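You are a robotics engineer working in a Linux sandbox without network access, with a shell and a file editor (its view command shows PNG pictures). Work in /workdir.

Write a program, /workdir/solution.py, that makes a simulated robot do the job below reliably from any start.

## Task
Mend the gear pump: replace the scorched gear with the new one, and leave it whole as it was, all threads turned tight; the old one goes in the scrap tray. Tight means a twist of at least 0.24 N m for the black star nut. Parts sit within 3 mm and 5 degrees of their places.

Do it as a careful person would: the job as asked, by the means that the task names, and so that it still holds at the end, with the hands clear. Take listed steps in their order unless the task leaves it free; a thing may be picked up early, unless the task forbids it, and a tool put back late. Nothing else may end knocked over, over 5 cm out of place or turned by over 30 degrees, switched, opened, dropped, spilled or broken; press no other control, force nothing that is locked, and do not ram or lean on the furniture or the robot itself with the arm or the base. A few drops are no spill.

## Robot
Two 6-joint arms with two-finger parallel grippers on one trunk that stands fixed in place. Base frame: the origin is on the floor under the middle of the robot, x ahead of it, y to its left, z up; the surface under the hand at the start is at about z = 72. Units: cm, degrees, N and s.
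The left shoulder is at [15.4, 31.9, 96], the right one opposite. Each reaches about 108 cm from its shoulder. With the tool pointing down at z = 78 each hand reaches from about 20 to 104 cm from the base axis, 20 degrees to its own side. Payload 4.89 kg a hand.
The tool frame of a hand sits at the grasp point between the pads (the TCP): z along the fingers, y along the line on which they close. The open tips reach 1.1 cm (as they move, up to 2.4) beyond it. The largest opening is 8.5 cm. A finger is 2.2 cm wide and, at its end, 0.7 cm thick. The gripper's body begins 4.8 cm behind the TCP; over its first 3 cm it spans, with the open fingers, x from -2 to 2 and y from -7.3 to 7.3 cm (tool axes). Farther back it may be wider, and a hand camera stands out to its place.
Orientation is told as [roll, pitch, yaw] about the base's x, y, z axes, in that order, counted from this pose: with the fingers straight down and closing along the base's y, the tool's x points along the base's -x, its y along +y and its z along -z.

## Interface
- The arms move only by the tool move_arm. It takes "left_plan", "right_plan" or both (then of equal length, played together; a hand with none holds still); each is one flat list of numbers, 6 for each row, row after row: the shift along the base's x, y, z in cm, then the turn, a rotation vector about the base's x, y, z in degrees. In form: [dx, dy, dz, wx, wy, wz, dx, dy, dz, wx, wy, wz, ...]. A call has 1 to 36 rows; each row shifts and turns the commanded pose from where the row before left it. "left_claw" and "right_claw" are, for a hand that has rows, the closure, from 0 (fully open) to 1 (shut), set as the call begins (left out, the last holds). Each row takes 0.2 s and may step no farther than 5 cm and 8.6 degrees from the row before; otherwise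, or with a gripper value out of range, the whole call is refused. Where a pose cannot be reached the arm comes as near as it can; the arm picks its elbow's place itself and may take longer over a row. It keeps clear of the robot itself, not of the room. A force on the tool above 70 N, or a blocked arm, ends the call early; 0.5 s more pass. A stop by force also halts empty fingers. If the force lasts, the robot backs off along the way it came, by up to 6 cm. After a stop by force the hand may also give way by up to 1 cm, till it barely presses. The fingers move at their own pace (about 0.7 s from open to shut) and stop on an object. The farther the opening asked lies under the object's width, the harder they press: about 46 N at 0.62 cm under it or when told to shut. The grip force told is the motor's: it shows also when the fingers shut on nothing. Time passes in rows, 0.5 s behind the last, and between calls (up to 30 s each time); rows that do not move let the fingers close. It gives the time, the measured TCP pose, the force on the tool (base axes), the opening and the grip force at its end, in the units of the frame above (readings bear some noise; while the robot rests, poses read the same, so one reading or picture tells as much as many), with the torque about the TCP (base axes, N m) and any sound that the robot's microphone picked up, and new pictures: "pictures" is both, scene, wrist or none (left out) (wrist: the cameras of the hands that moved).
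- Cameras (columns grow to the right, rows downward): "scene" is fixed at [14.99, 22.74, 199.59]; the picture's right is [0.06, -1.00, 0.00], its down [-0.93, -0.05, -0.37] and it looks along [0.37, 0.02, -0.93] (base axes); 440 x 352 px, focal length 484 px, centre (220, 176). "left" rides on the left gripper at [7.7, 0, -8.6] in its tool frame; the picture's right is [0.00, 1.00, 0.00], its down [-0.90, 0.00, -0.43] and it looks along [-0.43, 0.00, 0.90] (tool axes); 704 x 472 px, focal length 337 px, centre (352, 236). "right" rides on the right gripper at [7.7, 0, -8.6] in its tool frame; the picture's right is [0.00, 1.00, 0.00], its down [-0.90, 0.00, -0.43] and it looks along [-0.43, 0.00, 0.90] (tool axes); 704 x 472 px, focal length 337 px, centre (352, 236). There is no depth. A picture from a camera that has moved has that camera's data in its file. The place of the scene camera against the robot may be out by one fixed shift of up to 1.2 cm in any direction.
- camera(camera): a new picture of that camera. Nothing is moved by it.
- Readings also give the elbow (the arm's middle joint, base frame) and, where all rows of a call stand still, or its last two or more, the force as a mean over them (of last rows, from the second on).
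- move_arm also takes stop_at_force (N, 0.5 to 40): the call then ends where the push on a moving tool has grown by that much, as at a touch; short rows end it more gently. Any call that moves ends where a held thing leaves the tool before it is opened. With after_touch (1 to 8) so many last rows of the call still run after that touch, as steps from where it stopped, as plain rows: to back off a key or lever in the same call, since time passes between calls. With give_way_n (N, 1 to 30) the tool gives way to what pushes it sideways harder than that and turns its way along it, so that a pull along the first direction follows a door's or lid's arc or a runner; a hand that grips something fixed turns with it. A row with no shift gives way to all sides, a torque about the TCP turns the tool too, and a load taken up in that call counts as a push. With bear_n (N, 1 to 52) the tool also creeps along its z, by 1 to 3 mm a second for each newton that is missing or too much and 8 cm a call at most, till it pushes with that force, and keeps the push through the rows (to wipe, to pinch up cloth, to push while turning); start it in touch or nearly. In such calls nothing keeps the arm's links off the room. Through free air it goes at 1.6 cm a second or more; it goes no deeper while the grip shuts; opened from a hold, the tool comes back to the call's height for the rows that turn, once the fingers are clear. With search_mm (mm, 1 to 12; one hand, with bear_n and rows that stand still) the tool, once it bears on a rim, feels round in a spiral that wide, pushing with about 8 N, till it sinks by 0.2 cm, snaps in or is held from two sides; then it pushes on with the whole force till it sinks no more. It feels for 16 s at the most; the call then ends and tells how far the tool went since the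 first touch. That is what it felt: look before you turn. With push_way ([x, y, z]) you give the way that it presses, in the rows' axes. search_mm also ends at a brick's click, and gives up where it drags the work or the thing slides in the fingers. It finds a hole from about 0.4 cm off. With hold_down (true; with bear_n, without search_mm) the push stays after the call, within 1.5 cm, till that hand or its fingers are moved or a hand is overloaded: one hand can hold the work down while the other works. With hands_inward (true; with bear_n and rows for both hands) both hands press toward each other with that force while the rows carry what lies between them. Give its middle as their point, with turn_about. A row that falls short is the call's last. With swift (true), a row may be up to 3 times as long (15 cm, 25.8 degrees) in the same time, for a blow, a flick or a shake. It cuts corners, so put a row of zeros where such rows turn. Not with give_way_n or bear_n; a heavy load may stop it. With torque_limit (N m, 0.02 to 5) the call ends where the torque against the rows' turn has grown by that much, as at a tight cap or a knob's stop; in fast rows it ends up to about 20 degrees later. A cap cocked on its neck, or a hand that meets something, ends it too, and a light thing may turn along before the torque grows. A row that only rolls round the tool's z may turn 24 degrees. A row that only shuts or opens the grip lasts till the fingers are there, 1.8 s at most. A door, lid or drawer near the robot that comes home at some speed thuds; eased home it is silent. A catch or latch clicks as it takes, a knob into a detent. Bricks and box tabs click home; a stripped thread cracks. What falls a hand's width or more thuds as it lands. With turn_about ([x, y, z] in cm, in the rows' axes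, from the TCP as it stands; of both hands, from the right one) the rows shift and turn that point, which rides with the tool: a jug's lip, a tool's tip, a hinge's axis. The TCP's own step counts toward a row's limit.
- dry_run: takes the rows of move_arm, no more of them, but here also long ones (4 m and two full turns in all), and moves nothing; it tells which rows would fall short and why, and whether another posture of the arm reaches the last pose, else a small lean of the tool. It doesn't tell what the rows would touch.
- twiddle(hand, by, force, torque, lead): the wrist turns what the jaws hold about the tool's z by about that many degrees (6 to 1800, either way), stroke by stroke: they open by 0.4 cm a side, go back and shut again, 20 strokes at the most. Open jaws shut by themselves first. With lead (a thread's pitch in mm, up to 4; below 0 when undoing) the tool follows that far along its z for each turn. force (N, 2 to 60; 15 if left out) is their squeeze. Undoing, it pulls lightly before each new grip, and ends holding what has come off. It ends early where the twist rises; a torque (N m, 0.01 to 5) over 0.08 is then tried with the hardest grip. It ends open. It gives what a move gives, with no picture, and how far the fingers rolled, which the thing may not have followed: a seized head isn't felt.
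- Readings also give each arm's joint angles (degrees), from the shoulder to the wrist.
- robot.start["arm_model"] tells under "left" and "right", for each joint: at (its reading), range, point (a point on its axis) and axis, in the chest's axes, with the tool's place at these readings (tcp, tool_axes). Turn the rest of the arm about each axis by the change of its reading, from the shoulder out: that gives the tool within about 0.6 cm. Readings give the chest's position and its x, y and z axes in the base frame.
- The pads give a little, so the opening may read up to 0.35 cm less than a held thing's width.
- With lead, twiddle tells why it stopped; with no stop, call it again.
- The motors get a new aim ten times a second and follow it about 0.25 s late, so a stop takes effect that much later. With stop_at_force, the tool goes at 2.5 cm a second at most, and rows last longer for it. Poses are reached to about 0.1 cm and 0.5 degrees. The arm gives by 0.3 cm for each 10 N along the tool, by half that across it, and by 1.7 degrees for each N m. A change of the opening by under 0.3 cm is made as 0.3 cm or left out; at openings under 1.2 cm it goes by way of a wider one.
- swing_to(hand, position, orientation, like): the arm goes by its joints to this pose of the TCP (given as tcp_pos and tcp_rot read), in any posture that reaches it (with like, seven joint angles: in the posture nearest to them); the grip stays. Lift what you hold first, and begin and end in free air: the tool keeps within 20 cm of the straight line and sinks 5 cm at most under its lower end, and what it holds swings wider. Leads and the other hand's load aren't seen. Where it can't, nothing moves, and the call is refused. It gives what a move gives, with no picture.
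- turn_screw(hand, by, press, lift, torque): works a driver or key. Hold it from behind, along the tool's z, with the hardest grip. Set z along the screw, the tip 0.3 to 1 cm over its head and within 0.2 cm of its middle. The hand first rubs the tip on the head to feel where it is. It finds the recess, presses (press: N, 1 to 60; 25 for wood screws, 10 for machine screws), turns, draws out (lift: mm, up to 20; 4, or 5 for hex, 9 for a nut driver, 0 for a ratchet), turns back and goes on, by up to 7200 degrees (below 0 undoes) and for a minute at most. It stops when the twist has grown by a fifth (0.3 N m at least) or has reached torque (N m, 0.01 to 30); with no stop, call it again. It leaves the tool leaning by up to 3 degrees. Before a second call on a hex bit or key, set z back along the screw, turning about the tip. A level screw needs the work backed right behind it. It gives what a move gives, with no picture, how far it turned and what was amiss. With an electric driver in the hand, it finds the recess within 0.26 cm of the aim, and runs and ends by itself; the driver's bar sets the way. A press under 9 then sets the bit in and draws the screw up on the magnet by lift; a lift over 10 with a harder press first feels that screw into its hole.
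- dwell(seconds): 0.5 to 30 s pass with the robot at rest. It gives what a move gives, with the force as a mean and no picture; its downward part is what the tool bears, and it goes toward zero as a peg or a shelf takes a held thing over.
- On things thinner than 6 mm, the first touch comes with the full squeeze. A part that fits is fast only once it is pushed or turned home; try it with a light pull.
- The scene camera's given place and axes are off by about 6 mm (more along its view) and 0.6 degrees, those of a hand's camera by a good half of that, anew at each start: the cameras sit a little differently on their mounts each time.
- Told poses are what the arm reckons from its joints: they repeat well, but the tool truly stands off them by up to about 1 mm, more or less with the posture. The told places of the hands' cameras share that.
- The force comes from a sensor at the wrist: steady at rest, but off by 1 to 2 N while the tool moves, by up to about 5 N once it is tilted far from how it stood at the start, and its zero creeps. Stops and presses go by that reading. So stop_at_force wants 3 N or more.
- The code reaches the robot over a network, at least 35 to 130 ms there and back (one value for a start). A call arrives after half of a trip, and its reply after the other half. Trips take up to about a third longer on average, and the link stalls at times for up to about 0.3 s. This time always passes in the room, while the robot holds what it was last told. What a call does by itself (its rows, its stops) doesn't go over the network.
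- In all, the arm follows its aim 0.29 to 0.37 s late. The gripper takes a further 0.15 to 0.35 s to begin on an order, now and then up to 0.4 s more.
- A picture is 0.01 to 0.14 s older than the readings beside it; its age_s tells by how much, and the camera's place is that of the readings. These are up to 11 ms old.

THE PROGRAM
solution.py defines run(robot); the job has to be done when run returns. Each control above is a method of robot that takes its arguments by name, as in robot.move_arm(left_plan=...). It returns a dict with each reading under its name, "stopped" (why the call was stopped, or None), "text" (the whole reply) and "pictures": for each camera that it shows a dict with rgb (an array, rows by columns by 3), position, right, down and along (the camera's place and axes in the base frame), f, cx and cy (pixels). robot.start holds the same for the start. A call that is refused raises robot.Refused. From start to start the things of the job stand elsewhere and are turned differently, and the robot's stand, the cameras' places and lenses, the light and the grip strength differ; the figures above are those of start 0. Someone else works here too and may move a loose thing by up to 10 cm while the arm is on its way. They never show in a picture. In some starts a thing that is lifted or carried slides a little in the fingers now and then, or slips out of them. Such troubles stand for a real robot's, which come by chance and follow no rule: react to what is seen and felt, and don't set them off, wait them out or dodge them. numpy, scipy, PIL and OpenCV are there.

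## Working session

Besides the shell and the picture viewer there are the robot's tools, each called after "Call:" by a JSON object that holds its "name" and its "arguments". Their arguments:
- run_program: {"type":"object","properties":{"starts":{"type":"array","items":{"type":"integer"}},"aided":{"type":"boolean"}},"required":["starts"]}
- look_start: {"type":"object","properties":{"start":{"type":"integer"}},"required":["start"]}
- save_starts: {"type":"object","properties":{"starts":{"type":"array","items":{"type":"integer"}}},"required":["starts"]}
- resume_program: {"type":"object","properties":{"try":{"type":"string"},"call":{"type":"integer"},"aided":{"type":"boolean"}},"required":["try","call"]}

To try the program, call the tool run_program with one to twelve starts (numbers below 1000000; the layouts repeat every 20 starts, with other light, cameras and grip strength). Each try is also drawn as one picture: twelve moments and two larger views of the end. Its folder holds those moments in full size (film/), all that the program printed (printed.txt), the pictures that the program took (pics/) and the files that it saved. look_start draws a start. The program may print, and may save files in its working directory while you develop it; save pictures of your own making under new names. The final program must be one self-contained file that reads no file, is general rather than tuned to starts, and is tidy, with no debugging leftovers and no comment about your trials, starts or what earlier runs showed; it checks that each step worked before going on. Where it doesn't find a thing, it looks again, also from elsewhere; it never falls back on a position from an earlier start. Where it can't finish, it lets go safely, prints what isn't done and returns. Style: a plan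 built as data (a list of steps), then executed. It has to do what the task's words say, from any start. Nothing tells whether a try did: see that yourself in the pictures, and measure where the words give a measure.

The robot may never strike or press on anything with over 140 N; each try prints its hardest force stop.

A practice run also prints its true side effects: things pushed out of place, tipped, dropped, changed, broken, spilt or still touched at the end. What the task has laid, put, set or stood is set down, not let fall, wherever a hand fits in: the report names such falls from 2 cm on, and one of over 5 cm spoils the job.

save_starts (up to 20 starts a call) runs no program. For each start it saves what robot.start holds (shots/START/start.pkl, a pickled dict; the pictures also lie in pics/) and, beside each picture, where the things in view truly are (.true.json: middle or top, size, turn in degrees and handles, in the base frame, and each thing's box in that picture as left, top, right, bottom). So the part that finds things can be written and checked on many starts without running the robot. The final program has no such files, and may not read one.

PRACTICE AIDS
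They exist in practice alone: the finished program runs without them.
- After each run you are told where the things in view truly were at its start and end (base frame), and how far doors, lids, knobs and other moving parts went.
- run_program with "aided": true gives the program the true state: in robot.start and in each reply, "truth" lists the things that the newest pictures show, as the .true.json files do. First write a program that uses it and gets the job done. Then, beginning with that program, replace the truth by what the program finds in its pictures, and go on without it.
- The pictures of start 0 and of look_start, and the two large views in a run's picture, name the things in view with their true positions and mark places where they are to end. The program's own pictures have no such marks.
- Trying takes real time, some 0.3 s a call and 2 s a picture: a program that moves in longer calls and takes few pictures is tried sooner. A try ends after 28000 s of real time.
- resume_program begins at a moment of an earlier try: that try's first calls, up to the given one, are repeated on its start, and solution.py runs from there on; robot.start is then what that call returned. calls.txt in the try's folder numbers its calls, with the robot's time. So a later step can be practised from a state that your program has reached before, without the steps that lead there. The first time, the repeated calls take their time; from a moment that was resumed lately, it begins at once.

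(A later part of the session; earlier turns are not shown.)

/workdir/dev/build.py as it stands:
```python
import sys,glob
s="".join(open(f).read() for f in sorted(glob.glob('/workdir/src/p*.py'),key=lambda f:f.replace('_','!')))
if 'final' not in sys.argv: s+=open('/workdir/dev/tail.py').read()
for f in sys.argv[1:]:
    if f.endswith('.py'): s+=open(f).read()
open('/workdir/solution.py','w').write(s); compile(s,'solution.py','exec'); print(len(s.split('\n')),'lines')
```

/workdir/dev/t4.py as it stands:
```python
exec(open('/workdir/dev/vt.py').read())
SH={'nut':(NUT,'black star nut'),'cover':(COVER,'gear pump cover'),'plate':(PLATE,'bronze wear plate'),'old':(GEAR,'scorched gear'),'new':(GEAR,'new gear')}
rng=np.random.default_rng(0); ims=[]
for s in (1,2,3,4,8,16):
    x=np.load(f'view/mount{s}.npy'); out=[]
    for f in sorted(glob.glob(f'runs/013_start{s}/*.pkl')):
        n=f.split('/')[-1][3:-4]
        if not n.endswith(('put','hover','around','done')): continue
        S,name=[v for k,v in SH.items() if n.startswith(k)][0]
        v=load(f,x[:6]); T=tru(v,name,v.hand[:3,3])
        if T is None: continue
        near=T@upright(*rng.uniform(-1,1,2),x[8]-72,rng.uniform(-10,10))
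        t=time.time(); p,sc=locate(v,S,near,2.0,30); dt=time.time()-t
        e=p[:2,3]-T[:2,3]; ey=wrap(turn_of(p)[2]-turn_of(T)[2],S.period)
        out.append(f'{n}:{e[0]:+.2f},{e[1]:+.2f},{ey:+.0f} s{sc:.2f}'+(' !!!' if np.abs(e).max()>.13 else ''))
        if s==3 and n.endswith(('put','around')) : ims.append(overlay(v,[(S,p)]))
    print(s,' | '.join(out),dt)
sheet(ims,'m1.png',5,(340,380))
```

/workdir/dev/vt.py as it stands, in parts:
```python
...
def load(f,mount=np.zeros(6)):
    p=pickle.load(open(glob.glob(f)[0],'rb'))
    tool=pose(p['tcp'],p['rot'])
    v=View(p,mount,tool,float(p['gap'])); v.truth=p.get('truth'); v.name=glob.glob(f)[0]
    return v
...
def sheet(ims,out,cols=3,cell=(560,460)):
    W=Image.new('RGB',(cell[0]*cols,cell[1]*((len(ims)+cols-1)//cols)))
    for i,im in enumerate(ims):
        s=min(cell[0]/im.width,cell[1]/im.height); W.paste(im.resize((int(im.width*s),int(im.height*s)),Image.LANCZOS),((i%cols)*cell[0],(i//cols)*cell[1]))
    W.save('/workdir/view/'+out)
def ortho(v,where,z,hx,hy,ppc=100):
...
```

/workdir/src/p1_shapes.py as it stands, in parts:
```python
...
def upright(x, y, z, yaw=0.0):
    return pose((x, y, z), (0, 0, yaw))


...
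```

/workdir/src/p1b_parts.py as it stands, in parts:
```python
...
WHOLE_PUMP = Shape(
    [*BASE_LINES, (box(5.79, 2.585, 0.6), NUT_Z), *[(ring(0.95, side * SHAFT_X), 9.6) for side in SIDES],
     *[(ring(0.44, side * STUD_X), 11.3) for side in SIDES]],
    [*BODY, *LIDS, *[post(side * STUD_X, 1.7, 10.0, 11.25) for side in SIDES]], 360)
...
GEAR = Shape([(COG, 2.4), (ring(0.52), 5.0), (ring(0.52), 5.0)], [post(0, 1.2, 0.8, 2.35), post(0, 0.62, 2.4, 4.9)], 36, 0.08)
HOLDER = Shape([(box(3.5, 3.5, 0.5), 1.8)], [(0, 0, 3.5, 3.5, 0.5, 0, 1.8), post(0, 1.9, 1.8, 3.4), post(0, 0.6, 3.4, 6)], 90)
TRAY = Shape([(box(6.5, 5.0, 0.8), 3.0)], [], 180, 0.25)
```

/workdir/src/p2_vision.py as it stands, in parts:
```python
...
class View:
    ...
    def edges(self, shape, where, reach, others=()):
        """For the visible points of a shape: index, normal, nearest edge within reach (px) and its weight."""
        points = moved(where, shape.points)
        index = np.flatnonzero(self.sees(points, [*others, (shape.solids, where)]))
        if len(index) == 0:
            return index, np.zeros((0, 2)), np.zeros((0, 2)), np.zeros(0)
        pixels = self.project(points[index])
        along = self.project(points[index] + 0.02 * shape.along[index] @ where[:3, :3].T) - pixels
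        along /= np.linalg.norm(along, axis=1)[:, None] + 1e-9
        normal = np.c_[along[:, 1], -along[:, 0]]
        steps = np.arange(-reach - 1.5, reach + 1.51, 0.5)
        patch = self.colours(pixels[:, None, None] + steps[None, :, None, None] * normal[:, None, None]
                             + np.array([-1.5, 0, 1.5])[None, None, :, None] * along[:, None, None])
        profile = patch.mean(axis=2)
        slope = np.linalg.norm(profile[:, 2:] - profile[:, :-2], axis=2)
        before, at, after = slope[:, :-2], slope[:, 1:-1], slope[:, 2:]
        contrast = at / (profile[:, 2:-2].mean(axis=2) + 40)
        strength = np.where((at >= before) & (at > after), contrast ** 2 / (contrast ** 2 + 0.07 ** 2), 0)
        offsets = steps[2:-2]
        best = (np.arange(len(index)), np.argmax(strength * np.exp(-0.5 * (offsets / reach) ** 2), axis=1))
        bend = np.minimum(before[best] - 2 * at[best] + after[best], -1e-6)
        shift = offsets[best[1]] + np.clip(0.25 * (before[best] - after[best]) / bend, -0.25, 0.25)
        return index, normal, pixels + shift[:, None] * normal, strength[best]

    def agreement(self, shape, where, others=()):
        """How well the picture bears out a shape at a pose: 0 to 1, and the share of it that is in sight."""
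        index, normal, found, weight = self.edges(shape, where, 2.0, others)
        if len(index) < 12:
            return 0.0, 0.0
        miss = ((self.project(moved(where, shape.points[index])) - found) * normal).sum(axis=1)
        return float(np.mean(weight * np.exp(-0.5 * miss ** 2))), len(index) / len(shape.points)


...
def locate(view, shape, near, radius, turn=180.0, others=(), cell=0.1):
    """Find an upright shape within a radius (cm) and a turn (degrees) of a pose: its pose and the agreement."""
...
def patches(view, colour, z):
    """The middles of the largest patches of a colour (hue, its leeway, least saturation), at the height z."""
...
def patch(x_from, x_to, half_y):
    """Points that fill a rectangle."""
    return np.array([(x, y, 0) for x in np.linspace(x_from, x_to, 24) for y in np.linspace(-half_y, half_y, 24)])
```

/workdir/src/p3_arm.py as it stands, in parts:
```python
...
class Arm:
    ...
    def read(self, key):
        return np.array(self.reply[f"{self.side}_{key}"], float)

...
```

```bash
cd /workdir
python - <<'E'
s=open('/workdir/src/p2_vision.py').read()
s=s.replace('''        strength = np.where((at >= before) & (at > after), contrast ** 2 / (contrast ** 2 + 0.07 ** 2), 0)
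''','''        across = np.linalg.norm(np.diff(patch[:, 2:-2], axis=2), axis=3).mean(axis=2) / 1.5
        strength = np.where((at >= before) & (at > after), contrast ** 2 / (contrast ** 2 + 0.07 ** 2), 0)
        strength /= 1 + (across / (0.5 * at + 1e-6)) ** 4
''')
s=s.replace("np.exp(-0.5 * miss ** 2)","np.exp(-0.5 * (miss / 0.9) ** 2)")
open('/workdir/src/p2_vision.py','w').write(s)
E
cat > dev/t7.py <<'E'
exec(open('/workdir/dev/vt.py').read())
m=np.array([ 0.01,-0.13,-0.16,0.1,0.14,-0.08])
for k in (1,7,8,9):
    v=load(f'runs/015_start27/v00{k}.pkl',m)
    for S,col,z,r in ((WHOLE_PUMP,(215,22,.28),.8,7),(HOLDER,(30,16,.16),1.8,3),(TRAY,(0,14,.4),2,4)):
        if S is WHOLE_PUMP and k>1: continue
        out=[]
        for x,y,_ in patches(v,col,72+z):
            p,sc=locate(v,S,upright(x,y,71.93),r,cell=.2); out.append(f'{p[0,3]:.1f},{p[1,3]:.1f}:{sc:.2f}'+(f"/g{locate(v,GEAR,p@upright(0,0,1),.3)[1]:.2f}" if S is HOLDER else ''))
        print(k,' '.join(out))
c=upright(55,47,71.93,-90)
sheet([ortho(load(f'runs/015_start27/v00{k}.pkl',m),c,3,8,6.5,40) for k in (7,8)],'m1.png',2,(640,520))
E
python dev/t7.py; python dev/t4.py | sed 's/[a-z0-9_]*:[^ ]* //g' | cut -c1-260
```

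```text
1 29.5,-11.3:0.20 46.5,-11.2:0.32 44.5,24.9:0.71 51.2,-11.2:0.27 46.7,-17.7:0.32 69.9,-31.9:0.14 44.5,24.9:0.71 67.6,26.6:0.31
1 12.9,-7.4:0.59/g0.00 41.9,-4.8:0.21/g0.01 54.6,10.9:0.96/g0.50 46.3,26.1:0.44/g0.10 19.9,25.5:0.47/g0.13 85.3,0.6:0.35/g0.03 70.1,25.3:0.46/g0.30
1 54.8,46.8:0.85
7 41.8,-3.9:0.32/g0.00 54.6,11.0:0.96/g0.72 19.6,8.3:0.23/g0.07 46.0,25.6:0.58/g0.16 69.4,45.9:0.42/g0.17 21.5,32.4:0.39/g0.13 69.7,23.4:0.51/g0.20
7 54.1,47.0:0.66
8 45.2,-5.0:0.21/g0.01 54.5,10.9:0.97/g0.55 12.9,-13.9:0.59/g0.00 45.9,23.6:0.45/g0.16 19.9,19.6:0.45/g0.16 21.5,1.8:0.47/g0.07 53.2,-36.2:0.73/g0.00 70.2,26.5:0.48/g0.32
8 54.7,46.9:0.78
9 13.0,-7.2:0.44/g0.06 45.8,-4.5:0.23/g0.01 54.6,11.0:0.95/g0.63 69.6,25.2:0.43/g0.33 66.4,44.0:0.50/g0.14 43.2,20.9:0.45/g0.12 44.3,29.1:0.43/g0.18
9 54.8,47.9:0.75 56.3,44.7:0.56
1 s0.83 | s0.78 | s0.71 | s0.79 | s0.76 | s0.82 | s0.83 | s0.78 | s0.89 | s0.78 | s0.77 | s0.93 | s0.76 | s0.69 | s0.72 | s0.83 | s0.84 | s0.85 | s0.94 | s0.84 | s0.79 | s0.93 | s0.75 | s0.82 | s0.82 | s0.73 | s0.83 | s0.70 | s0.73 | s0.79 0.05933856964111328
2 s0.86 | s0.82 | s0.75 | s0.86 | s0.84 | s0.86 | s0.87 | s0.80 | s0.91 | s0.80 | s0.77 | s0.95 | s0.81 | s0.71 | s0.75 | s0.83 | s0.82 0.09345436096191406
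3 s0.82 | s0.80 | s0.70 | s0.81 | s0.80 | s0.79 | s0.84 | s0.78 | s0.94 | s0.78 | s0.78 | s0.95 | s0.79 | s0.71 | s0.74 | s0.80 | s0.84 | s0.85 | s0.95 | s0.90 | s0.77 | s0.93 | s0.78 | s0.84 | s0.80 | s0.76 | s0.82 | s0.70 | s0.77 | s0.82 0.06005573272705078
4 s0.83 | s0.77 | s0.77 | s0.76 | s0.75 | s0.83 | s0.82 | s0.76 | s0.89 | s0.78 | s0.78 | s0.95 | s0.74 | s0.72 | s0.71 | s0.82 | s0.84 0.0941312313079834
8 s0.84 | s0.80 | s0.76 | s0.82 | s0.81 | s0.86 | s0.85 | s0.77 | s0.93 | s0.79 | s0.74 | s0.94 | s0.80 | s0.70 | s0.76 | s0.77 | s0.81 0.09385156631469727
16 s0.88 | s0.83 | s0.82 | s0.87 | s0.84 | s0.85 | s0.84 | s0.76 | s0.94 | s0.81 | s0.71 | s0.96 | s0.77 | s0.80 0.09452223777770996
```

View /workdir/view/m1.png

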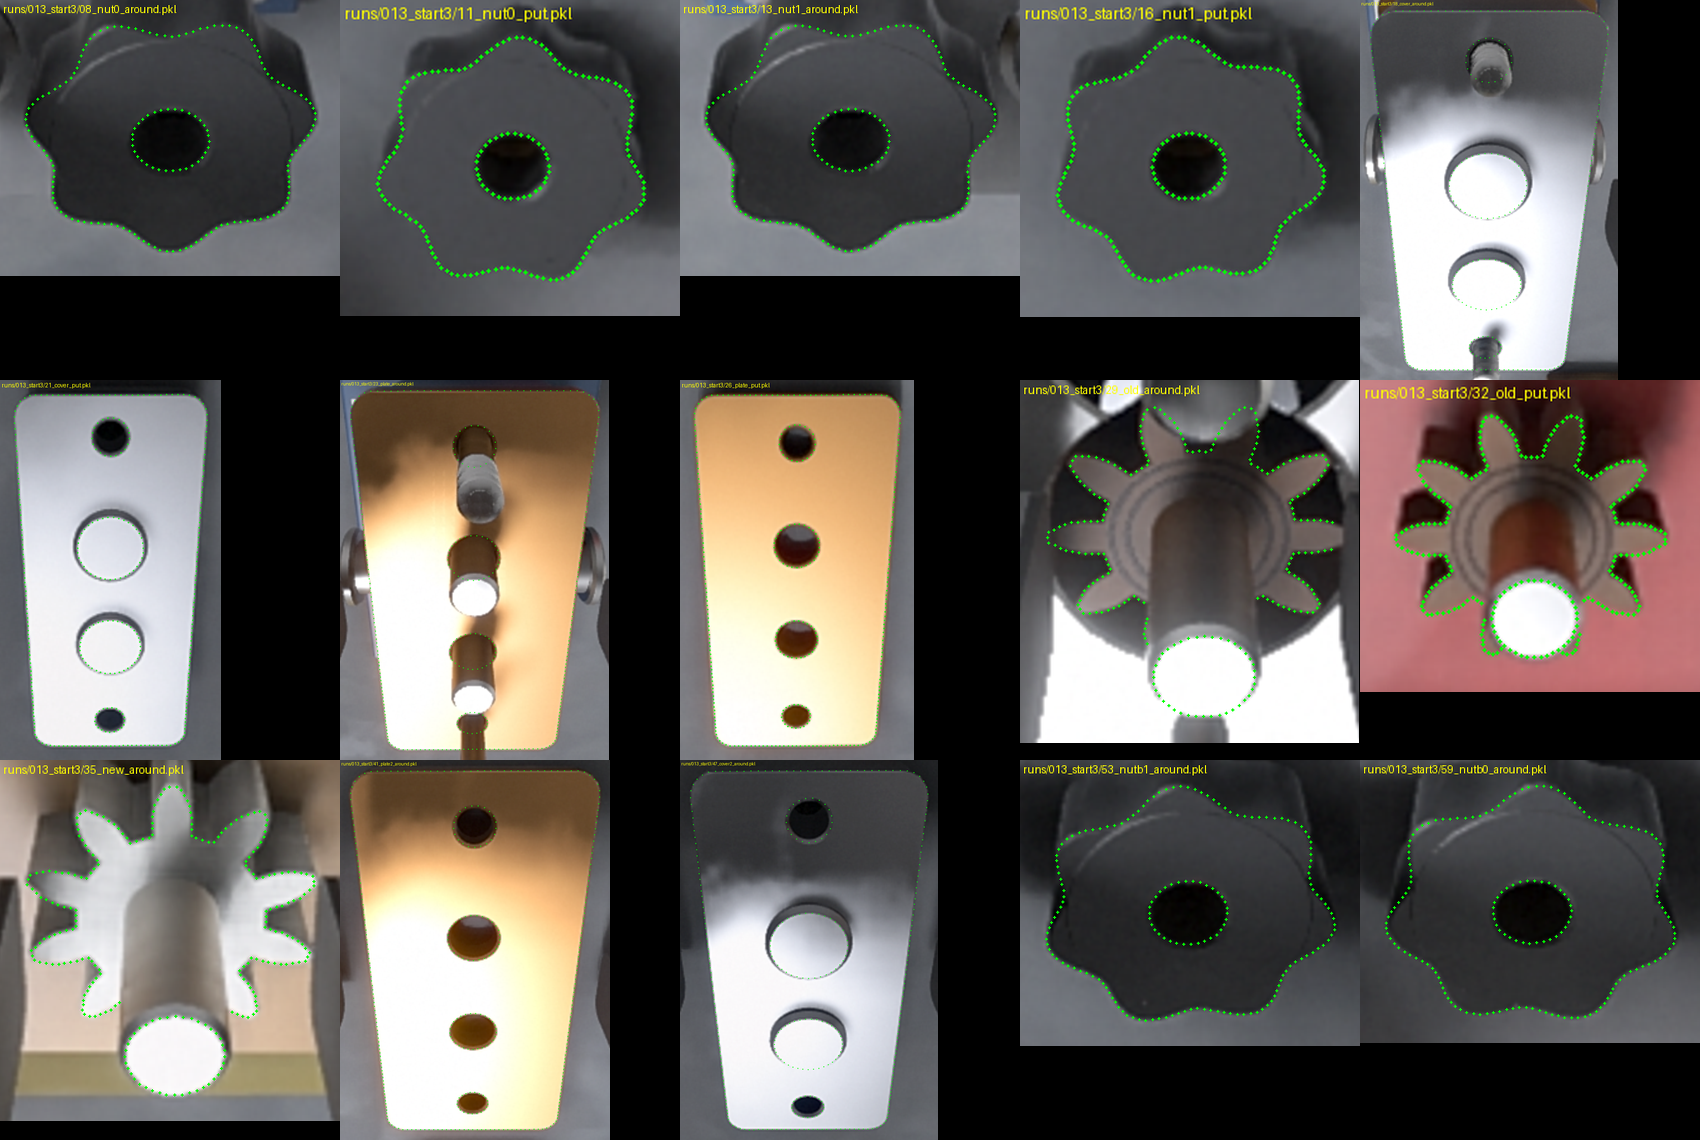

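```bash
cd /workdir && python dev/t7.py >/dev/null
```

```text
(no output)
```

View /workdir/view/m1.png

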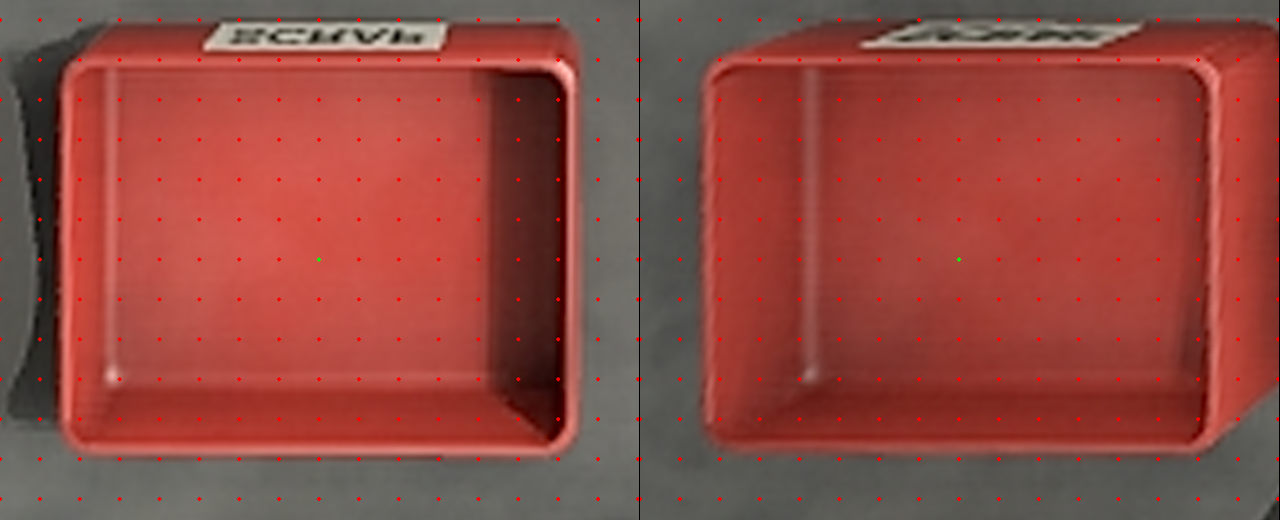

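```bash
cd /workdir && ls && ls src dev runs && cat src/p0_head.py src/p1_shapes.py src/p1b_parts.py
```

```text
dev
log.txt
pics
runs
shots
solution.py
src
start0
view
dev:
a1.py
build.py
e1.py
e10.py
e2.py
e3.py
e4.py
e5.py
e6.py
e7.py
e8.py
e9.py
lib.py
mont.py
old_solution.py
t1.py
t2.py
t3.py
t4.py
t5.py
t6.py
t7.py
tail.py
vt.py

runs:
002_start0
003_start0
004_start0
005_start0
006_start0
007_start0
008_start0
009_start0
010_start0
011_start0
012_start0
013_start1
013_start16
013_start2
013_start3
013_start4
013_start8
014_start4
015_start27
016_start27

src:
p0_head.py
p1_shapes.py
p1b_parts.py
p2_vision.py
p3_arm.py
p4_job.py
"""Mend the gear pump: open it, swap the scorched gear for the new one, and close it tight again.

The left arm does the work, guided by its hand camera. Every thing is found by fitting its edges to the
pictures. Units are cm, degrees, N and N m. PLAN, at the end of the file, lists the steps.
"""
from dataclasses import dataclass

import cv2
import numpy as np
from scipy.spatial.transform import Rotation

# ---------------------------------------------------------------- poses


def pose(place, turn=(0, 0, 0)):
    """The 4 x 4 matrix of a place (cm) and a turn (roll, pitch, yaw in degrees)."""
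    matrix = np.eye(4)
    matrix[:3, :3] = Rotation.from_euler("xyz", turn, degrees=True).as_matrix()
    matrix[:3, 3] = place
    return matrix


def upright(x, y, z, yaw=0.0):
    return pose((x, y, z), (0, 0, yaw))


def moved(matrix, points):
    return np.asarray(points, float) @ matrix[:3, :3].T + matrix[:3, 3]


def turn_of(matrix):
    return Rotation.from_matrix(matrix[:3, :3]).as_euler("xyz", degrees=True)


def tilt_of(matrix):
    return np.degrees(np.arccos(np.clip(matrix[2, 2], -1, 1)))


def wrap(angle, period=360.0):
    return (angle + period / 2) % period - period / 2


# ---------------------------------------------------------------- what the parts look like


def box(half_x, half_y, radius, x=0.0, y=0.0):
    """The outline of a rectangle with round corners."""
    arcs = []
    for quarter, (sx, sy) in enumerate([(1, 1), (-1, 1), (-1, -1), (1, -1)]):
        a = (quarter + np.linspace(0, 1, 13)) * np.pi / 2
        arcs.append(np.c_[x + sx * (half_x - radius) + radius * np.cos(a),
                          y + sy * (half_y - radius) + radius * np.sin(a)])
    return np.vstack(arcs)


def ring(radius, x=0.0, y=0.0):
    return box(radius, radius, radius, x, y)


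def toothed(count, profile):
    """The outline of a wheel from half a tooth, given as (degrees from its tip, radius)."""
    tooth = [(-a, r) for a, r in profile[:0:-1]] + list(profile)
    a, r = np.array([(a + 360 * k / count, r) for k in range(count) for a, r in tooth]).T
    return np.c_[r * np.cos(np.radians(a)), r * np.sin(np.radians(a))]


class Shape:
    """The edges of a thing, as points with directions, and the solids that may hide them.

    An outline is (closed line, height); a solid is (x, y, half x, half y, corner radius, bottom, top).
    The origin lies in the middle of the foot. The thing looks the same after a turn by its period.
    """

    def __init__(self, outlines, solids, period, step=0.15):
        points, along, group = [], [], []
        for k, (line, z) in enumerate(outlines):
            line = np.vstack([line, line[:1]])
            run = np.r_[0, np.cumsum(np.linalg.norm(np.diff(line, axis=0), axis=1))]
            s = np.linspace(0, run[-1], max(16, int(run[-1] / step)), endpoint=False)
            here, ahead, behind = (np.c_[np.interp(u % run[-1], run, line[:, 0]),
                                         np.interp(u % run[-1], run, line[:, 1]), np.full(len(s), z)]
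                                   for u in (s, s + 0.04, s - 0.04))
            points.append(here)
            along.append((ahead - behind) / np.linalg.norm(ahead - behind, axis=1)[:, None])
            group.append(np.full(len(s), k))
        self.points, self.along, self.group = np.vstack(points), np.vstack(along), np.concatenate(group)
        self.solids, self.period = solids, period


def hidden(points, eye, solids):
    """Which points a solid hides from the eye, all in the solids' frame."""
    covered = np.zeros(len(points), bool)
    ray = eye - points
    rise = np.where(np.abs(ray[:, 2]) < 1e-6, 1e-6, ray[:, 2])
    for x, y, half_x, half_y, radius, bottom, top in solids:
        for z in np.linspace(bottom, top, 2 + int((top - bottom) / 0.3)):
            t = (z - points[:, 2]) / rise
            q = np.abs(points[:, :2] + t[:, None] * ray[:, :2] - (x, y)) - (half_x - radius, half_y - radius)
            depth = radius - np.linalg.norm(np.maximum(q, 0), axis=1) - np.minimum(q.max(axis=1), 0)
            covered |= (depth > 0.02) & (t * np.abs(rise) > 0.08) & (t < 1)
    return covered


def post(x, radius, bottom, top):
    return (x, 0, radius, radius, radius, bottom, top)

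STUD_X, SHAFT_X = 4.7, 1.625
GEAR_Z, PLATE_Z, COVER_Z, NUT_Z, STUD_Z = 3.8, 6.2, 7.0, 9.2, 10.4  # heights on the pump
SIDES = (-1, 1)

STAR = toothed(7, [(a, 1.54 + 0.135 * np.cos(np.radians(7 * a))) for a in np.linspace(0, 180 / 7, 7)])
COG = toothed(10, [(0, 1.865), (2.2, 1.865), (7.05, 1.65), (9.7, 1.43), (11.4, 1.205), (18, 1.205)])
POCKET = np.array([(SHAFT_X + 2.0 * np.cos(a), 2.0 * np.sin(a)) for a in np.radians(np.linspace(-144, 144, 60))])
BASE_LINES = [(box(7.7, 4.75, 0.15), 0.8), (box(4.81, 0.61, 0.02, 0, -3.8), 0.8),
              *[(ring(0.635, a * 6.6, b * 3.7), 0.85) for a in SIDES for b in SIDES]]
BODY = [(0, 0, 4.3, 2.2, 0.1, 0.8, 2.4), (0, 0, 5.8, 2.6, 0.6, 2.4, PLATE_Z), (0, 0, 1.3, 4.2, 0.2, 3.4, 5.8)]
STUDS = [post(side * STUD_X, 0.5, PLATE_Z, STUD_Z) for side in SIDES]
SHAFTS = [post(side * SHAFT_X, 0.65, PLATE_Z, 8.8) for side in SIDES]
LIDS = [(0, 0, 6.0, 2.9, 0.6, PLATE_Z, COVER_Z), (0, 0, 5.8, 2.6, 0.6, COVER_Z, NUT_Z)]

WHOLE_PUMP = Shape(
    [*BASE_LINES, (box(5.79, 2.585, 0.6), NUT_Z), *[(ring(0.95, side * SHAFT_X), 9.6) for side in SIDES],
     *[(ring(0.44, side * STUD_X), 11.3) for side in SIDES]],
    [*BODY, *LIDS, *[post(side * STUD_X, 1.7, 10.0, 11.25) for side in SIDES]], 360)
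OPEN_PUMP = Shape([*BASE_LINES, (box(5.8, 2.6, 0.6), PLATE_Z), (np.vstack([POCKET, -POCKET]), PLATE_Z)],
                  [*BODY, *STUDS, *SHAFTS], 360)
NUT = Shape([(STAR, 2.1), (ring(0.44), 2.1)], [post(0, 1.45, 0.8, 2.05)], 360 / 7, 0.08)
COVER = Shape([(box(5.79, 2.585, 0.6), 2.2), *[(ring(0.95, side * SHAFT_X), 2.6) for side in SIDES],
               *[(ring(0.51, side * STUD_X), 2.2) for side in SIDES]],
              [(0, 0, 5.8, 2.6, 0.6, 0, 2.2), *[post(side * SHAFT_X, 1.0, 2.2, 2.5) for side in SIDES]], 180)
PLATE = Shape([(box(5.99, 2.875, 0.6), 0.8), *[(ring(0.7, side * SHAFT_X), 0.8) for side in SIDES],
               *[(ring(0.51, side * STUD_X), 0.8) for side in SIDES]], [(0, 0, 6.0, 2.9, 0.6, 0, 0.8)], 180)
GEAR = Shape([(COG, 2.4), (ring(0.52), 5.0), (ring(0.52), 5.0)], [post(0, 1.2, 0.8, 2.35), post(0, 0.62, 2.4, 4.9)], 36, 0.08)
HOLDER = Shape([(box(3.5, 3.5, 0.5), 1.8)], [(0, 0, 3.5, 3.5, 0.5, 0, 1.8), post(0, 1.9, 1.8, 3.4), post(0, 0.6, 3.4, 6)], 90)
TRAY = Shape([(box(6.5, 5.0, 0.8), 3.0)], [], 180, 0.25)
```

```bash
cd /workdir && cat src/p2_vision.py src/p3_arm.py
```

```text
# ---------------------------------------------------------------- seeing


def finger_solids(gap):
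    """The fingers and their links, in the hand's frame and with a margin."""
    tip = -finger_reach(gap)
    return [solid for side in SIDES for solid in (
        (0, side * (gap / 2 + 0.42), 1.2, 0.45, 0.05, tip - 0.1, tip + 4.0),
        (0, side * (gap / 2 + 1.0), 1.25, 1.0, 0.05, tip + 1.8, tip + 4.0),
        (0, side * (gap / 4 + 4.0), 2.1, 3.7 - gap / 4, 0.05, tip + 4.0, 8.0))]


def finger_reach(gap):
    """How far the finger tips stand beyond the TCP."""
    return float(np.interp(gap, [2.0, 3.3, 4.5, 5.8, 7.1, 8.5], [2.43, 2.33, 2.19, 1.94, 1.61, 1.1]))


class View:
    """A picture with its camera. The mount is the camera's error of place (cm) and turn (degrees)."""

    def __init__(self, picture, mount, hand=None, gap=None):
        self.rgb = np.asarray(picture["rgb"], np.float32)
        self.smooth = cv2.GaussianBlur(self.rgb, (0, 0), 0.7)
        self.focal = picture["f"]
        self.centre = np.array([picture["cx"], picture["cy"]]) - 0.5
        self.told = np.eye(4)
        self.told[:3] = np.column_stack([picture[key] for key in ("right", "down", "along", "position")])
        self.hand, self.gap = hand, gap
        self.set_mount(mount)

    def set_mount(self, mount):
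        self.camera = self.told @ pose(mount[:3], mount[3:])
        self.inverse = np.linalg.inv(self.camera)

    def project(self, points):
        q = moved(self.inverse, points)
        return self.centre + self.focal * q[..., :2] / np.maximum(q[..., 2:], 0.1)

    def on_plane(self, pixels, z):
        """Where the rays of these pixels meet the height z."""
        pixels = np.atleast_2d(pixels)
        rays = np.c_[(pixels - self.centre) / self.focal, np.ones(len(pixels))] @ self.camera[:3, :3].T
        eye = self.camera[:3, 3]
        return eye + rays * ((z - eye[2]) / np.minimum(rays[:, 2], -1e-3))[:, None]

    def sees(self, points, others=()):
        """Which points lie in the picture, behind neither a finger nor one of the (solids, pose) given."""
        pixels = self.project(points)
        seen = (pixels > 4).all(axis=1) & (pixels < np.array(self.rgb.shape[1::-1]) - 5).all(axis=1)
        if self.hand is not None:
            others = [*others, (finger_solids(self.gap), self.hand)]
        for solids, frame in others:
            back = np.linalg.inv(frame)
            seen &= ~hidden(moved(back, points), moved(back, self.camera[:3, 3]), solids)
        return seen

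    def colours(self, pixels):
        pixels = np.asarray(pixels, np.float32)
        flat = pixels.reshape(len(pixels), -1, 2)
        picked = cv2.remap(self.smooth, flat[..., 0], flat[..., 1], cv2.INTER_LINEAR, borderMode=cv2.BORDER_REPLICATE)
        return picked.reshape(*pixels.shape[:-1], 3)

    def edges(self, shape, where, reach, others=()):
        """For the visible points of a shape: index, normal, nearest edge within reach (px) and its weight."""
        points = moved(where, shape.points)
        index = np.flatnonzero(self.sees(points, [*others, (shape.solids, where)]))
        if len(index) == 0:
            return index, np.zeros((0, 2)), np.zeros((0, 2)), np.zeros(0)
        pixels = self.project(points[index])
        along = self.project(points[index] + 0.02 * shape.along[index] @ where[:3, :3].T) - pixels
        along /= np.linalg.norm(along, axis=1)[:, None] + 1e-9
        normal = np.c_[along[:, 1], -along[:, 0]]
        steps = np.arange(-reach - 1.5, reach + 1.51, 0.5)
        patch = self.colours(pixels[:, None, None] + steps[None, :, None, None] * normal[:, None, None]
                             + np.array([-1.5, 0, 1.5])[None, None, :, None] * along[:, None, None])
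        profile = patch.mean(axis=2)
        slope = np.linalg.norm(profile[:, 2:] - profile[:, :-2], axis=2)
        before, at, after = slope[:, :-2], slope[:, 1:-1], slope[:, 2:]
        contrast = at / (profile[:, 2:-2].mean(axis=2) + 40)
        across = np.linalg.norm(np.diff(patch[:, 2:-2], axis=2), axis=3).mean(axis=2) / 1.5
        strength = np.where((at >= before) & (at > after), contrast ** 2 / (contrast ** 2 + 0.07 ** 2), 0)
        strength /= 1 + (across / (0.5 * at + 1e-6)) ** 4
        offsets = steps[2:-2]
        best = (np.arange(len(index)), np.argmax(strength * np.exp(-0.5 * (offsets / reach) ** 2), axis=1))
        bend = np.minimum(before[best] - 2 * at[best] + after[best], -1e-6)
        shift = offsets[best[1]] + np.clip(0.25 * (before[best] - after[best]) / bend, -0.25, 0.25)
        return index, normal, pixels + shift[:, None] * normal, strength[best]

    def agreement(self, shape, where, others=()):
        """How well the picture bears out a shape at a pose: 0 to 1, and the share of it that is in sight."""
        index, normal, found, weight = self.edges(shape, where, 2.0, others)
        if len(index) < 12:
            return 0.0, 0.0
        miss = ((self.project(moved(where, shape.points[index])) - found) * normal).sum(axis=1)
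        return float(np.mean(weight * np.exp(-0.5 * (miss / 0.9) ** 2))), len(index) / len(shape.points)


def refine(layout, guess, spread, reaches=(5, 3, 2, 1.5)):
    """Fit parameters to edges. layout(parameters) lists (view, shape, pose, hiding things)."""
    guess, spread = np.array(guess, float), np.array(spread, float)
    x = guess.copy()
    for reach in reaches:
        matches = [view.edges(shape, where, reach, others) for view, shape, where, others in layout(x)]
        weight = np.concatenate([match[3] for match in matches])

        def misses(parameters):
            return np.concatenate([
                ((view.project(moved(where, shape.points[index])) - found) * normal).sum(axis=1)
                for (view, shape, where, _), (index, normal, found, _) in zip(layout(parameters), matches)])

        miss = misses(x)
        slopes = np.column_stack([(misses(x + nudge) - miss) / 1e-3 for nudge in np.eye(len(x)) * 1e-3])
        change = np.zeros(len(x))
        for _ in range(6):
            trust = weight / (1 + ((miss + slopes @ change) / (0.35 * reach)) ** 2) ** 2
            change = -np.linalg.solve((slopes.T * trust) @ slopes + np.diag(spread ** -2),
                                      (slopes.T * trust) @ miss + (x - guess) / spread ** 2)
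        x += change
    return x


def search(view, shape, near, radius, yaws, others=(), cell=0.1, keep=3):
    """The best few poses of an upright shape within a radius of the pose near, turned by the yaws from it."""
    local = np.linalg.inv(near)
    shown = ~hidden(shape.points, moved(local, view.camera[:3, 3]), shape.solids)
    size = int(np.linalg.norm(shape.points[:, :2], axis=1).max() / cell) + 2
    half = size + int(radius / cell)
    gx, gy = np.meshgrid(*[np.arange(-half, half + 1) * cell] * 2)
    distance = np.linalg.norm(view.camera[:3, 3] - near[:3, 3])
    blurred = cv2.GaussianBlur(view.rgb, (0, 0), max(0.6, 0.5 * cell * view.focal / distance))
    scores = 0
    for z in np.unique(shape.points[shown, 2]):
        plane = moved(near, np.dstack([gx, gy, np.full_like(gx, z)]))
        pixels = view.project(plane).astype(np.float32)
        flat = cv2.remap(blurred, pixels[..., 0], pixels[..., 1], cv2.INTER_LINEAR, borderMode=cv2.BORDER_REPLICATE)
        slope = (cv2.Sobel(flat, -1, 1, 0) + 1j * cv2.Sobel(flat, -1, 0, 1)) / (flat.mean(axis=2, keepdims=True) + 40)
        field = (slope ** 2).sum(axis=2)
        field /= np.abs(field) + 0.5
        coarse = plane[::4, ::4]
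        free = view.sees(coarse.reshape(-1, 3), others).reshape(coarse.shape[:2]).astype(np.float32)
        field *= cv2.resize(free, field.shape)
        field = cv2.GaussianBlur(np.dstack([field.real, field.imag]).astype(np.float32), (0, 0), 0.7)
        level = shown & (shape.points[:, 2] == z)
        maps = []
        for yaw in yaws:
            turn = np.exp(1j * np.radians(yaw))
            spots = (shape.points[level, 0] + 1j * shape.points[level, 1]) * turn / cell
            normals = -((shape.along[level, 0] + 1j * shape.along[level, 1]) * turn) ** 2
            stamp = np.zeros((2 * size + 1, 2 * size + 1, 2), np.float32)
            np.add.at(stamp, (np.rint(spots.imag).astype(int) + size, np.rint(spots.real).astype(int) + size),
                      np.c_[normals.real, normals.imag])
            maps.append(cv2.matchTemplate(field, stamp, cv2.TM_CCORR))
        scores = scores + np.array(maps)
    best, poses = scores.max(axis=0), []
    for _ in range(keep):
        row, column = np.unravel_index(np.argmax(best), best.shape)
        yaw = yaws[np.argmax(scores[:, row, column])]
        poses.append(near @ upright((column - half + size) * cell, (row - half + size) * cell, 0, yaw))
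        cv2.circle(best, (int(column), int(row)), 4, -1e9, -1)
    return poses


def locate(view, shape, near, radius, turn=180.0, others=(), cell=0.1):
    """Find an upright shape within a radius (cm) and a turn (degrees) of a pose: its pose and the agreement."""
    turn = min(turn, shape.period / 2)
    size = np.linalg.norm(shape.points[:, :2], axis=1).max()
    yaws = np.linspace(-turn, turn, 2 * int(np.ceil(np.radians(turn) * size / (2 * cell))) + 1)
    best = (near, 0.0)
    for start in search(view, shape, near, radius, yaws, others, cell):
        x = refine(lambda x: [(view, shape, start @ upright(x[0], x[1], 0, x[2]), others)],
                   (0, 0, 0), (cell, cell, 3), (3, 2, 1.5))
        found = start @ upright(x[0], x[1], 0, x[2])
        score, share = view.agreement(shape, found, others)
        score *= min(1.0, share / 0.4)
        if score > best[1]:
            best = (found, score)
    return best


def locate_in_hand(view, shape, expected):
    """The pose of the held thing in the hand's frame, and the agreement. It may have slid or tipped between the pads."""
    pads = upright(0, 0, -1.7)
    spins = 0.3 if shape.period == 180 else 5.0

    def shifted(start, x):
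        return pads @ pose(x[:3], (x[3], x[4], 0)) @ np.linalg.inv(pads) @ start @ upright(0, 0, 0, x[5])

    def settle(start, *spreads):
        for spread in spreads:
            start = shifted(start, refine(lambda x, start=start: [(view, shape, view.hand @ shifted(start, x), ())],
                                          np.zeros(6), spread, (4, 3, 2, 1.5)))
        return start, view.agreement(shape, view.hand @ start)[0]

    if shape is NUT:
        expected = np.linalg.inv(view.hand) @ locate(view, shape, view.hand @ expected, 0.15, cell=0.06)[0]
    best = settle(expected, (0.1, 0.03, 0.1, 0.2, 2, spins) if shape.period == 180 else (0.1, 0.03, 0.005, 0.03, 0.1, spins))
    if best[1] > 0.62 and np.linalg.norm(best[0][:3, 3] - expected[:3, 3]) < 0.12:
        return best
    for slide, tip in [(0, 0), (-0.4, 0), (0, 6), (0, -6), (-0.4, 6), (-0.4, -6), (0, 14), (0, -14), (0.4, 0),
                       (-0.8, 0), (-0.4, 14), (-0.4, -14), (0, 24), (0, -24)]:
        near = view.hand @ shifted(expected, (0, 0, slide, 0, tip, 0))
        found, _ = locate(view, shape, near, 1.2, 1 if shape.period == 180 else 180, cell=0.06)
        best = max(best, settle(np.linalg.inv(view.hand) @ found, (0.2, 0.05, 0.2, 0.3, 3, spins),
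                                (0.1, 0.03, 0.1, 0.2, 2, spins)), key=lambda fit: fit[1])
        if best[1] > 0.75:
            break
    return best


def balanced(view):
    """The picture without its colour cast; most of it shows grey things."""
    pixels = view.smooth[::4, ::4].reshape(-1, 3) + 1
    return view.smooth / np.median(pixels / pixels.mean(axis=1, keepdims=True), axis=0)


def patches(view, colour, z):
    """The middles of the largest patches of a colour (hue, its leeway, least saturation), at the height z."""
    hue, saturation, value = cv2.split(cv2.cvtColor(balanced(view).astype(np.float32) / 255, cv2.COLOR_RGB2HSV))
    mask = (np.abs(wrap(hue - colour[0])) < colour[1]) & (saturation > colour[2]) & (value > 0.1)
    mask = cv2.morphologyEx(mask.astype(np.uint8), cv2.MORPH_OPEN, np.ones((4, 4), np.uint8))
    _, _, stats, middles = cv2.connectedComponentsWithStats(mask)
    largest = 1 + np.argsort(-stats[1:, cv2.CC_STAT_AREA])[:8]
    return view.on_plane(middles[largest[stats[largest, cv2.CC_STAT_AREA] > 120]], z)


def redness(view, gear):
    """How brown the face of an upright gear is, from about 0 for bare steel."""
    around = np.radians(np.arange(0, 360, 36))
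    points = moved(gear, [(r * np.cos(a), r * np.sin(a), 2.4) for a in around for r in (1.0, 1.25, 1.5)])
    points = points[view.sees(points, [(GEAR.solids, gear)])]
    if len(points) == 0:
        return 0.0
    columns, rows = np.rint(view.project(points)).astype(int).T
    red, _, blue = balanced(view)[rows, columns].T
    return float(np.median((red - blue) / (red + blue + 10)))


class Bench:
    """A map of where the bench top is bare."""

    CELL, HALF = 0.25, 160

    def __init__(self, middle, views):
        self.corner = middle[:2] - self.CELL * self.HALF
        gx, gy = np.meshgrid(*[np.arange(2 * self.HALF + 1) * self.CELL] * 2, indexing="ij")
        plane = np.dstack([gx + self.corner[0], gy + self.corner[1], np.full_like(gx, middle[2])])
        close = np.linalg.norm(plane - middle, axis=2) < 22
        bare = np.zeros(gx.shape, bool)
        for view in views:
            seen = view.sees(plane.reshape(-1, 3)).reshape(gx.shape)
            if (seen & close).sum() < 1000:
                continue
            flat = cv2.GaussianBlur(view.colours(view.project(plane)), (0, 0), 1.0) + 15
            bright = flat.mean(axis=2)
            tint = flat / bright[..., None]
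            steep = np.hypot(*np.gradient(bright)) / bright
            level = bright / np.median(bright[seen & close])
            odd = np.linalg.norm(tint - np.median(tint[seen & close], axis=0), axis=2)
            plain = (seen & (steep < 0.035) & (odd < 0.08) & (level > 0.5) & (level < 1.7)).astype(np.uint8)
            count, labels = cv2.connectedComponents(cv2.morphologyEx(plain, cv2.MORPH_OPEN, np.ones((9, 9), np.uint8)))
            if count > 1:
                bare |= labels == 1 + np.argmax(np.bincount(labels[close], minlength=count)[1:])
        self.bare = cv2.morphologyEx(bare.astype(np.uint8), cv2.MORPH_CLOSE, np.ones((4, 4), np.uint8)) > 0

    def is_bare(self, points):
        cells = np.rint((points[:, :2] - self.corner) / self.CELL).astype(int)
        return bool((cells >= 0).all() and (cells < len(self.bare)).all() and self.bare[tuple(cells.T)].all())


def patch(x_from, x_to, half_y):
    """Points that fill a rectangle."""
    return np.array([(x, y, 0) for x in np.linspace(x_from, x_to, 24) for y in np.linspace(-half_y, half_y, 24)])


# ---------------------------------------------------------------- moving


class Trouble(Exception):
    """A step did not work out; it may be tried again."""


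class Arm:
    """One arm. It keeps track of the commanded pose, from which the robot counts its rows."""

    WIDEST = 8.5
    ROLL_RANGE = 160.0

    def __init__(self, robot, side):
        self.robot, self.side, self.reply = robot, side, robot.start
        self.place = self.turn = None
        self.adopt()

    def read(self, key):
        return np.array(self.reply[f"{self.side}_{key}"], float)

    @property
    def hand(self):
        """The measured pose of the TCP, with z pointing up while the fingers point down."""
        return pose(self.read("tcp_pos"), self.read("tcp_rot"))

    @property
    def gap(self):
        return float(self.read("finger_gap"))

    @property
    def yaw_range(self):
        """The yaws between which the wrist can roll while the fingers point down."""
        shoulder = self.read("joint angles")[0]
        return -self.ROLL_RANGE - shoulder, self.ROLL_RANGE - shoulder

    def adopt(self):
        """Count from the measured pose from now on."""
        self.place, self.turn = self.read("tcp_pos"), self.read("tcp_rot")
        joints = self.read("joint angles")
        wound = joints[6] - joints[0]
        self.turn[2] = wound + wrap(self.turn[2] - wound)

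    def play(self, rows, gap=None, **options):
        """Play rows; returns why they were stopped, or None."""
        if gap is not None:
            options[f"{self.side}_claw"] = float(1 - gap / self.WIDEST)
        for first in range(0, len(rows), 36):
            options[f"{self.side}_plan"] = [float(value) for value in np.ravel(rows[first:first + 36])]
            self.reply = self.robot.move_arm(**options)
            if self.reply["stopped"]:
                self.adopt()
                break
        return self.reply["stopped"]

    def rows_to(self, place, turn, step, angle):
        """Straight rows to a pose. The last one is short, which makes the arm land exactly."""
        shift, swing = place - self.place, turn - self.turn
        count = int(max(1, np.ceil(np.linalg.norm(shift) / step), np.ceil(np.linalg.norm(swing) / angle)))
        shares = list(np.linspace(0, 1, count + 1))
        long = max(np.linalg.norm(shift) / 0.3, np.linalg.norm(swing) / 1.5) / count
        if long > 1.6:
            shares.insert(-1, 1 - 1 / (count * long))
        turns = Rotation.from_euler("xyz", [self.turn + share * swing for share in shares], degrees=True)
        return np.c_[np.outer(np.diff(shares), shift), (turns[1:] * turns[:-1].inv()).as_rotvec(degrees=True)]

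    def move(self, place=None, turn=None, step=4.0, angle=7.5, **options):
        """Move to a pose; returns why the move was stopped, or None."""
        place = self.place if place is None else np.array(place, float)
        turn = self.turn if turn is None else np.array(turn, float)
        rows = self.rows_to(place, turn, step, angle)
        self.place, self.turn = place, turn
        return self.play(rows, **options)

    def go(self, place=None, turn=None, **options):
        """Move through free air, and check the arrival."""
        stopped = self.move(place, turn, **options)
        if stopped:
            raise Trouble(f"a move was stopped ({stopped})")
        if np.linalg.norm(self.read("tcp_pos") - self.place) > 1.5:
            self.adopt()
            raise Trouble("a pose is out of reach")

    def rise(self, height, **options):
        self.go(self.place + (0, 0, height), **options)

    def land(self, place, turn):
        """Come to a pose from a little above it, and correct what is left of the error."""
        for _ in range(3):
            self.go(np.add(place, (0, 0, 0.3)), turn, step=2.0)
            self.go(place, turn)
            self.adopt()
            if np.abs(self.place - place).max() < 0.035 and np.abs(self.turn - turn).max() < 0.25:
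                break

    def lower(self, z, force, step=0.2):
        """Go down to a height; returns whether something was touched on the way."""
        return bool(self.move((*self.place[:2], z), step=step, stop_at_force=force))

    def roll(self, yaw, lead=0.0, angle=20.0, **options):
        """Roll the upright hand to a yaw while following a thread; returns why it was stopped, or None."""
        by = yaw - self.turn[2]
        count = int(max(1, np.ceil(abs(by) / angle)))
        self.place, self.turn = self.place + (0, 0, lead * by / 360), self.turn + (0, 0, by)
        return self.play([(0, 0, lead * by / 360 / count, 0, 0, by / count)] * count, **options)

    def set_gap(self, gap):
        self.play([np.zeros(6)], gap)

    def reaches(self, place, yaw):
        shift = np.subtract(place, self.place)
        rows = [shift[0], shift[1], 0, 0, 0, wrap(yaw - self.turn[2]), 0, 0, shift[2], 0, 0, 0]
        return "short" not in self.robot.dry_run(**{f"{self.side}_plan": [float(value) for value in rows]})["text"]
```

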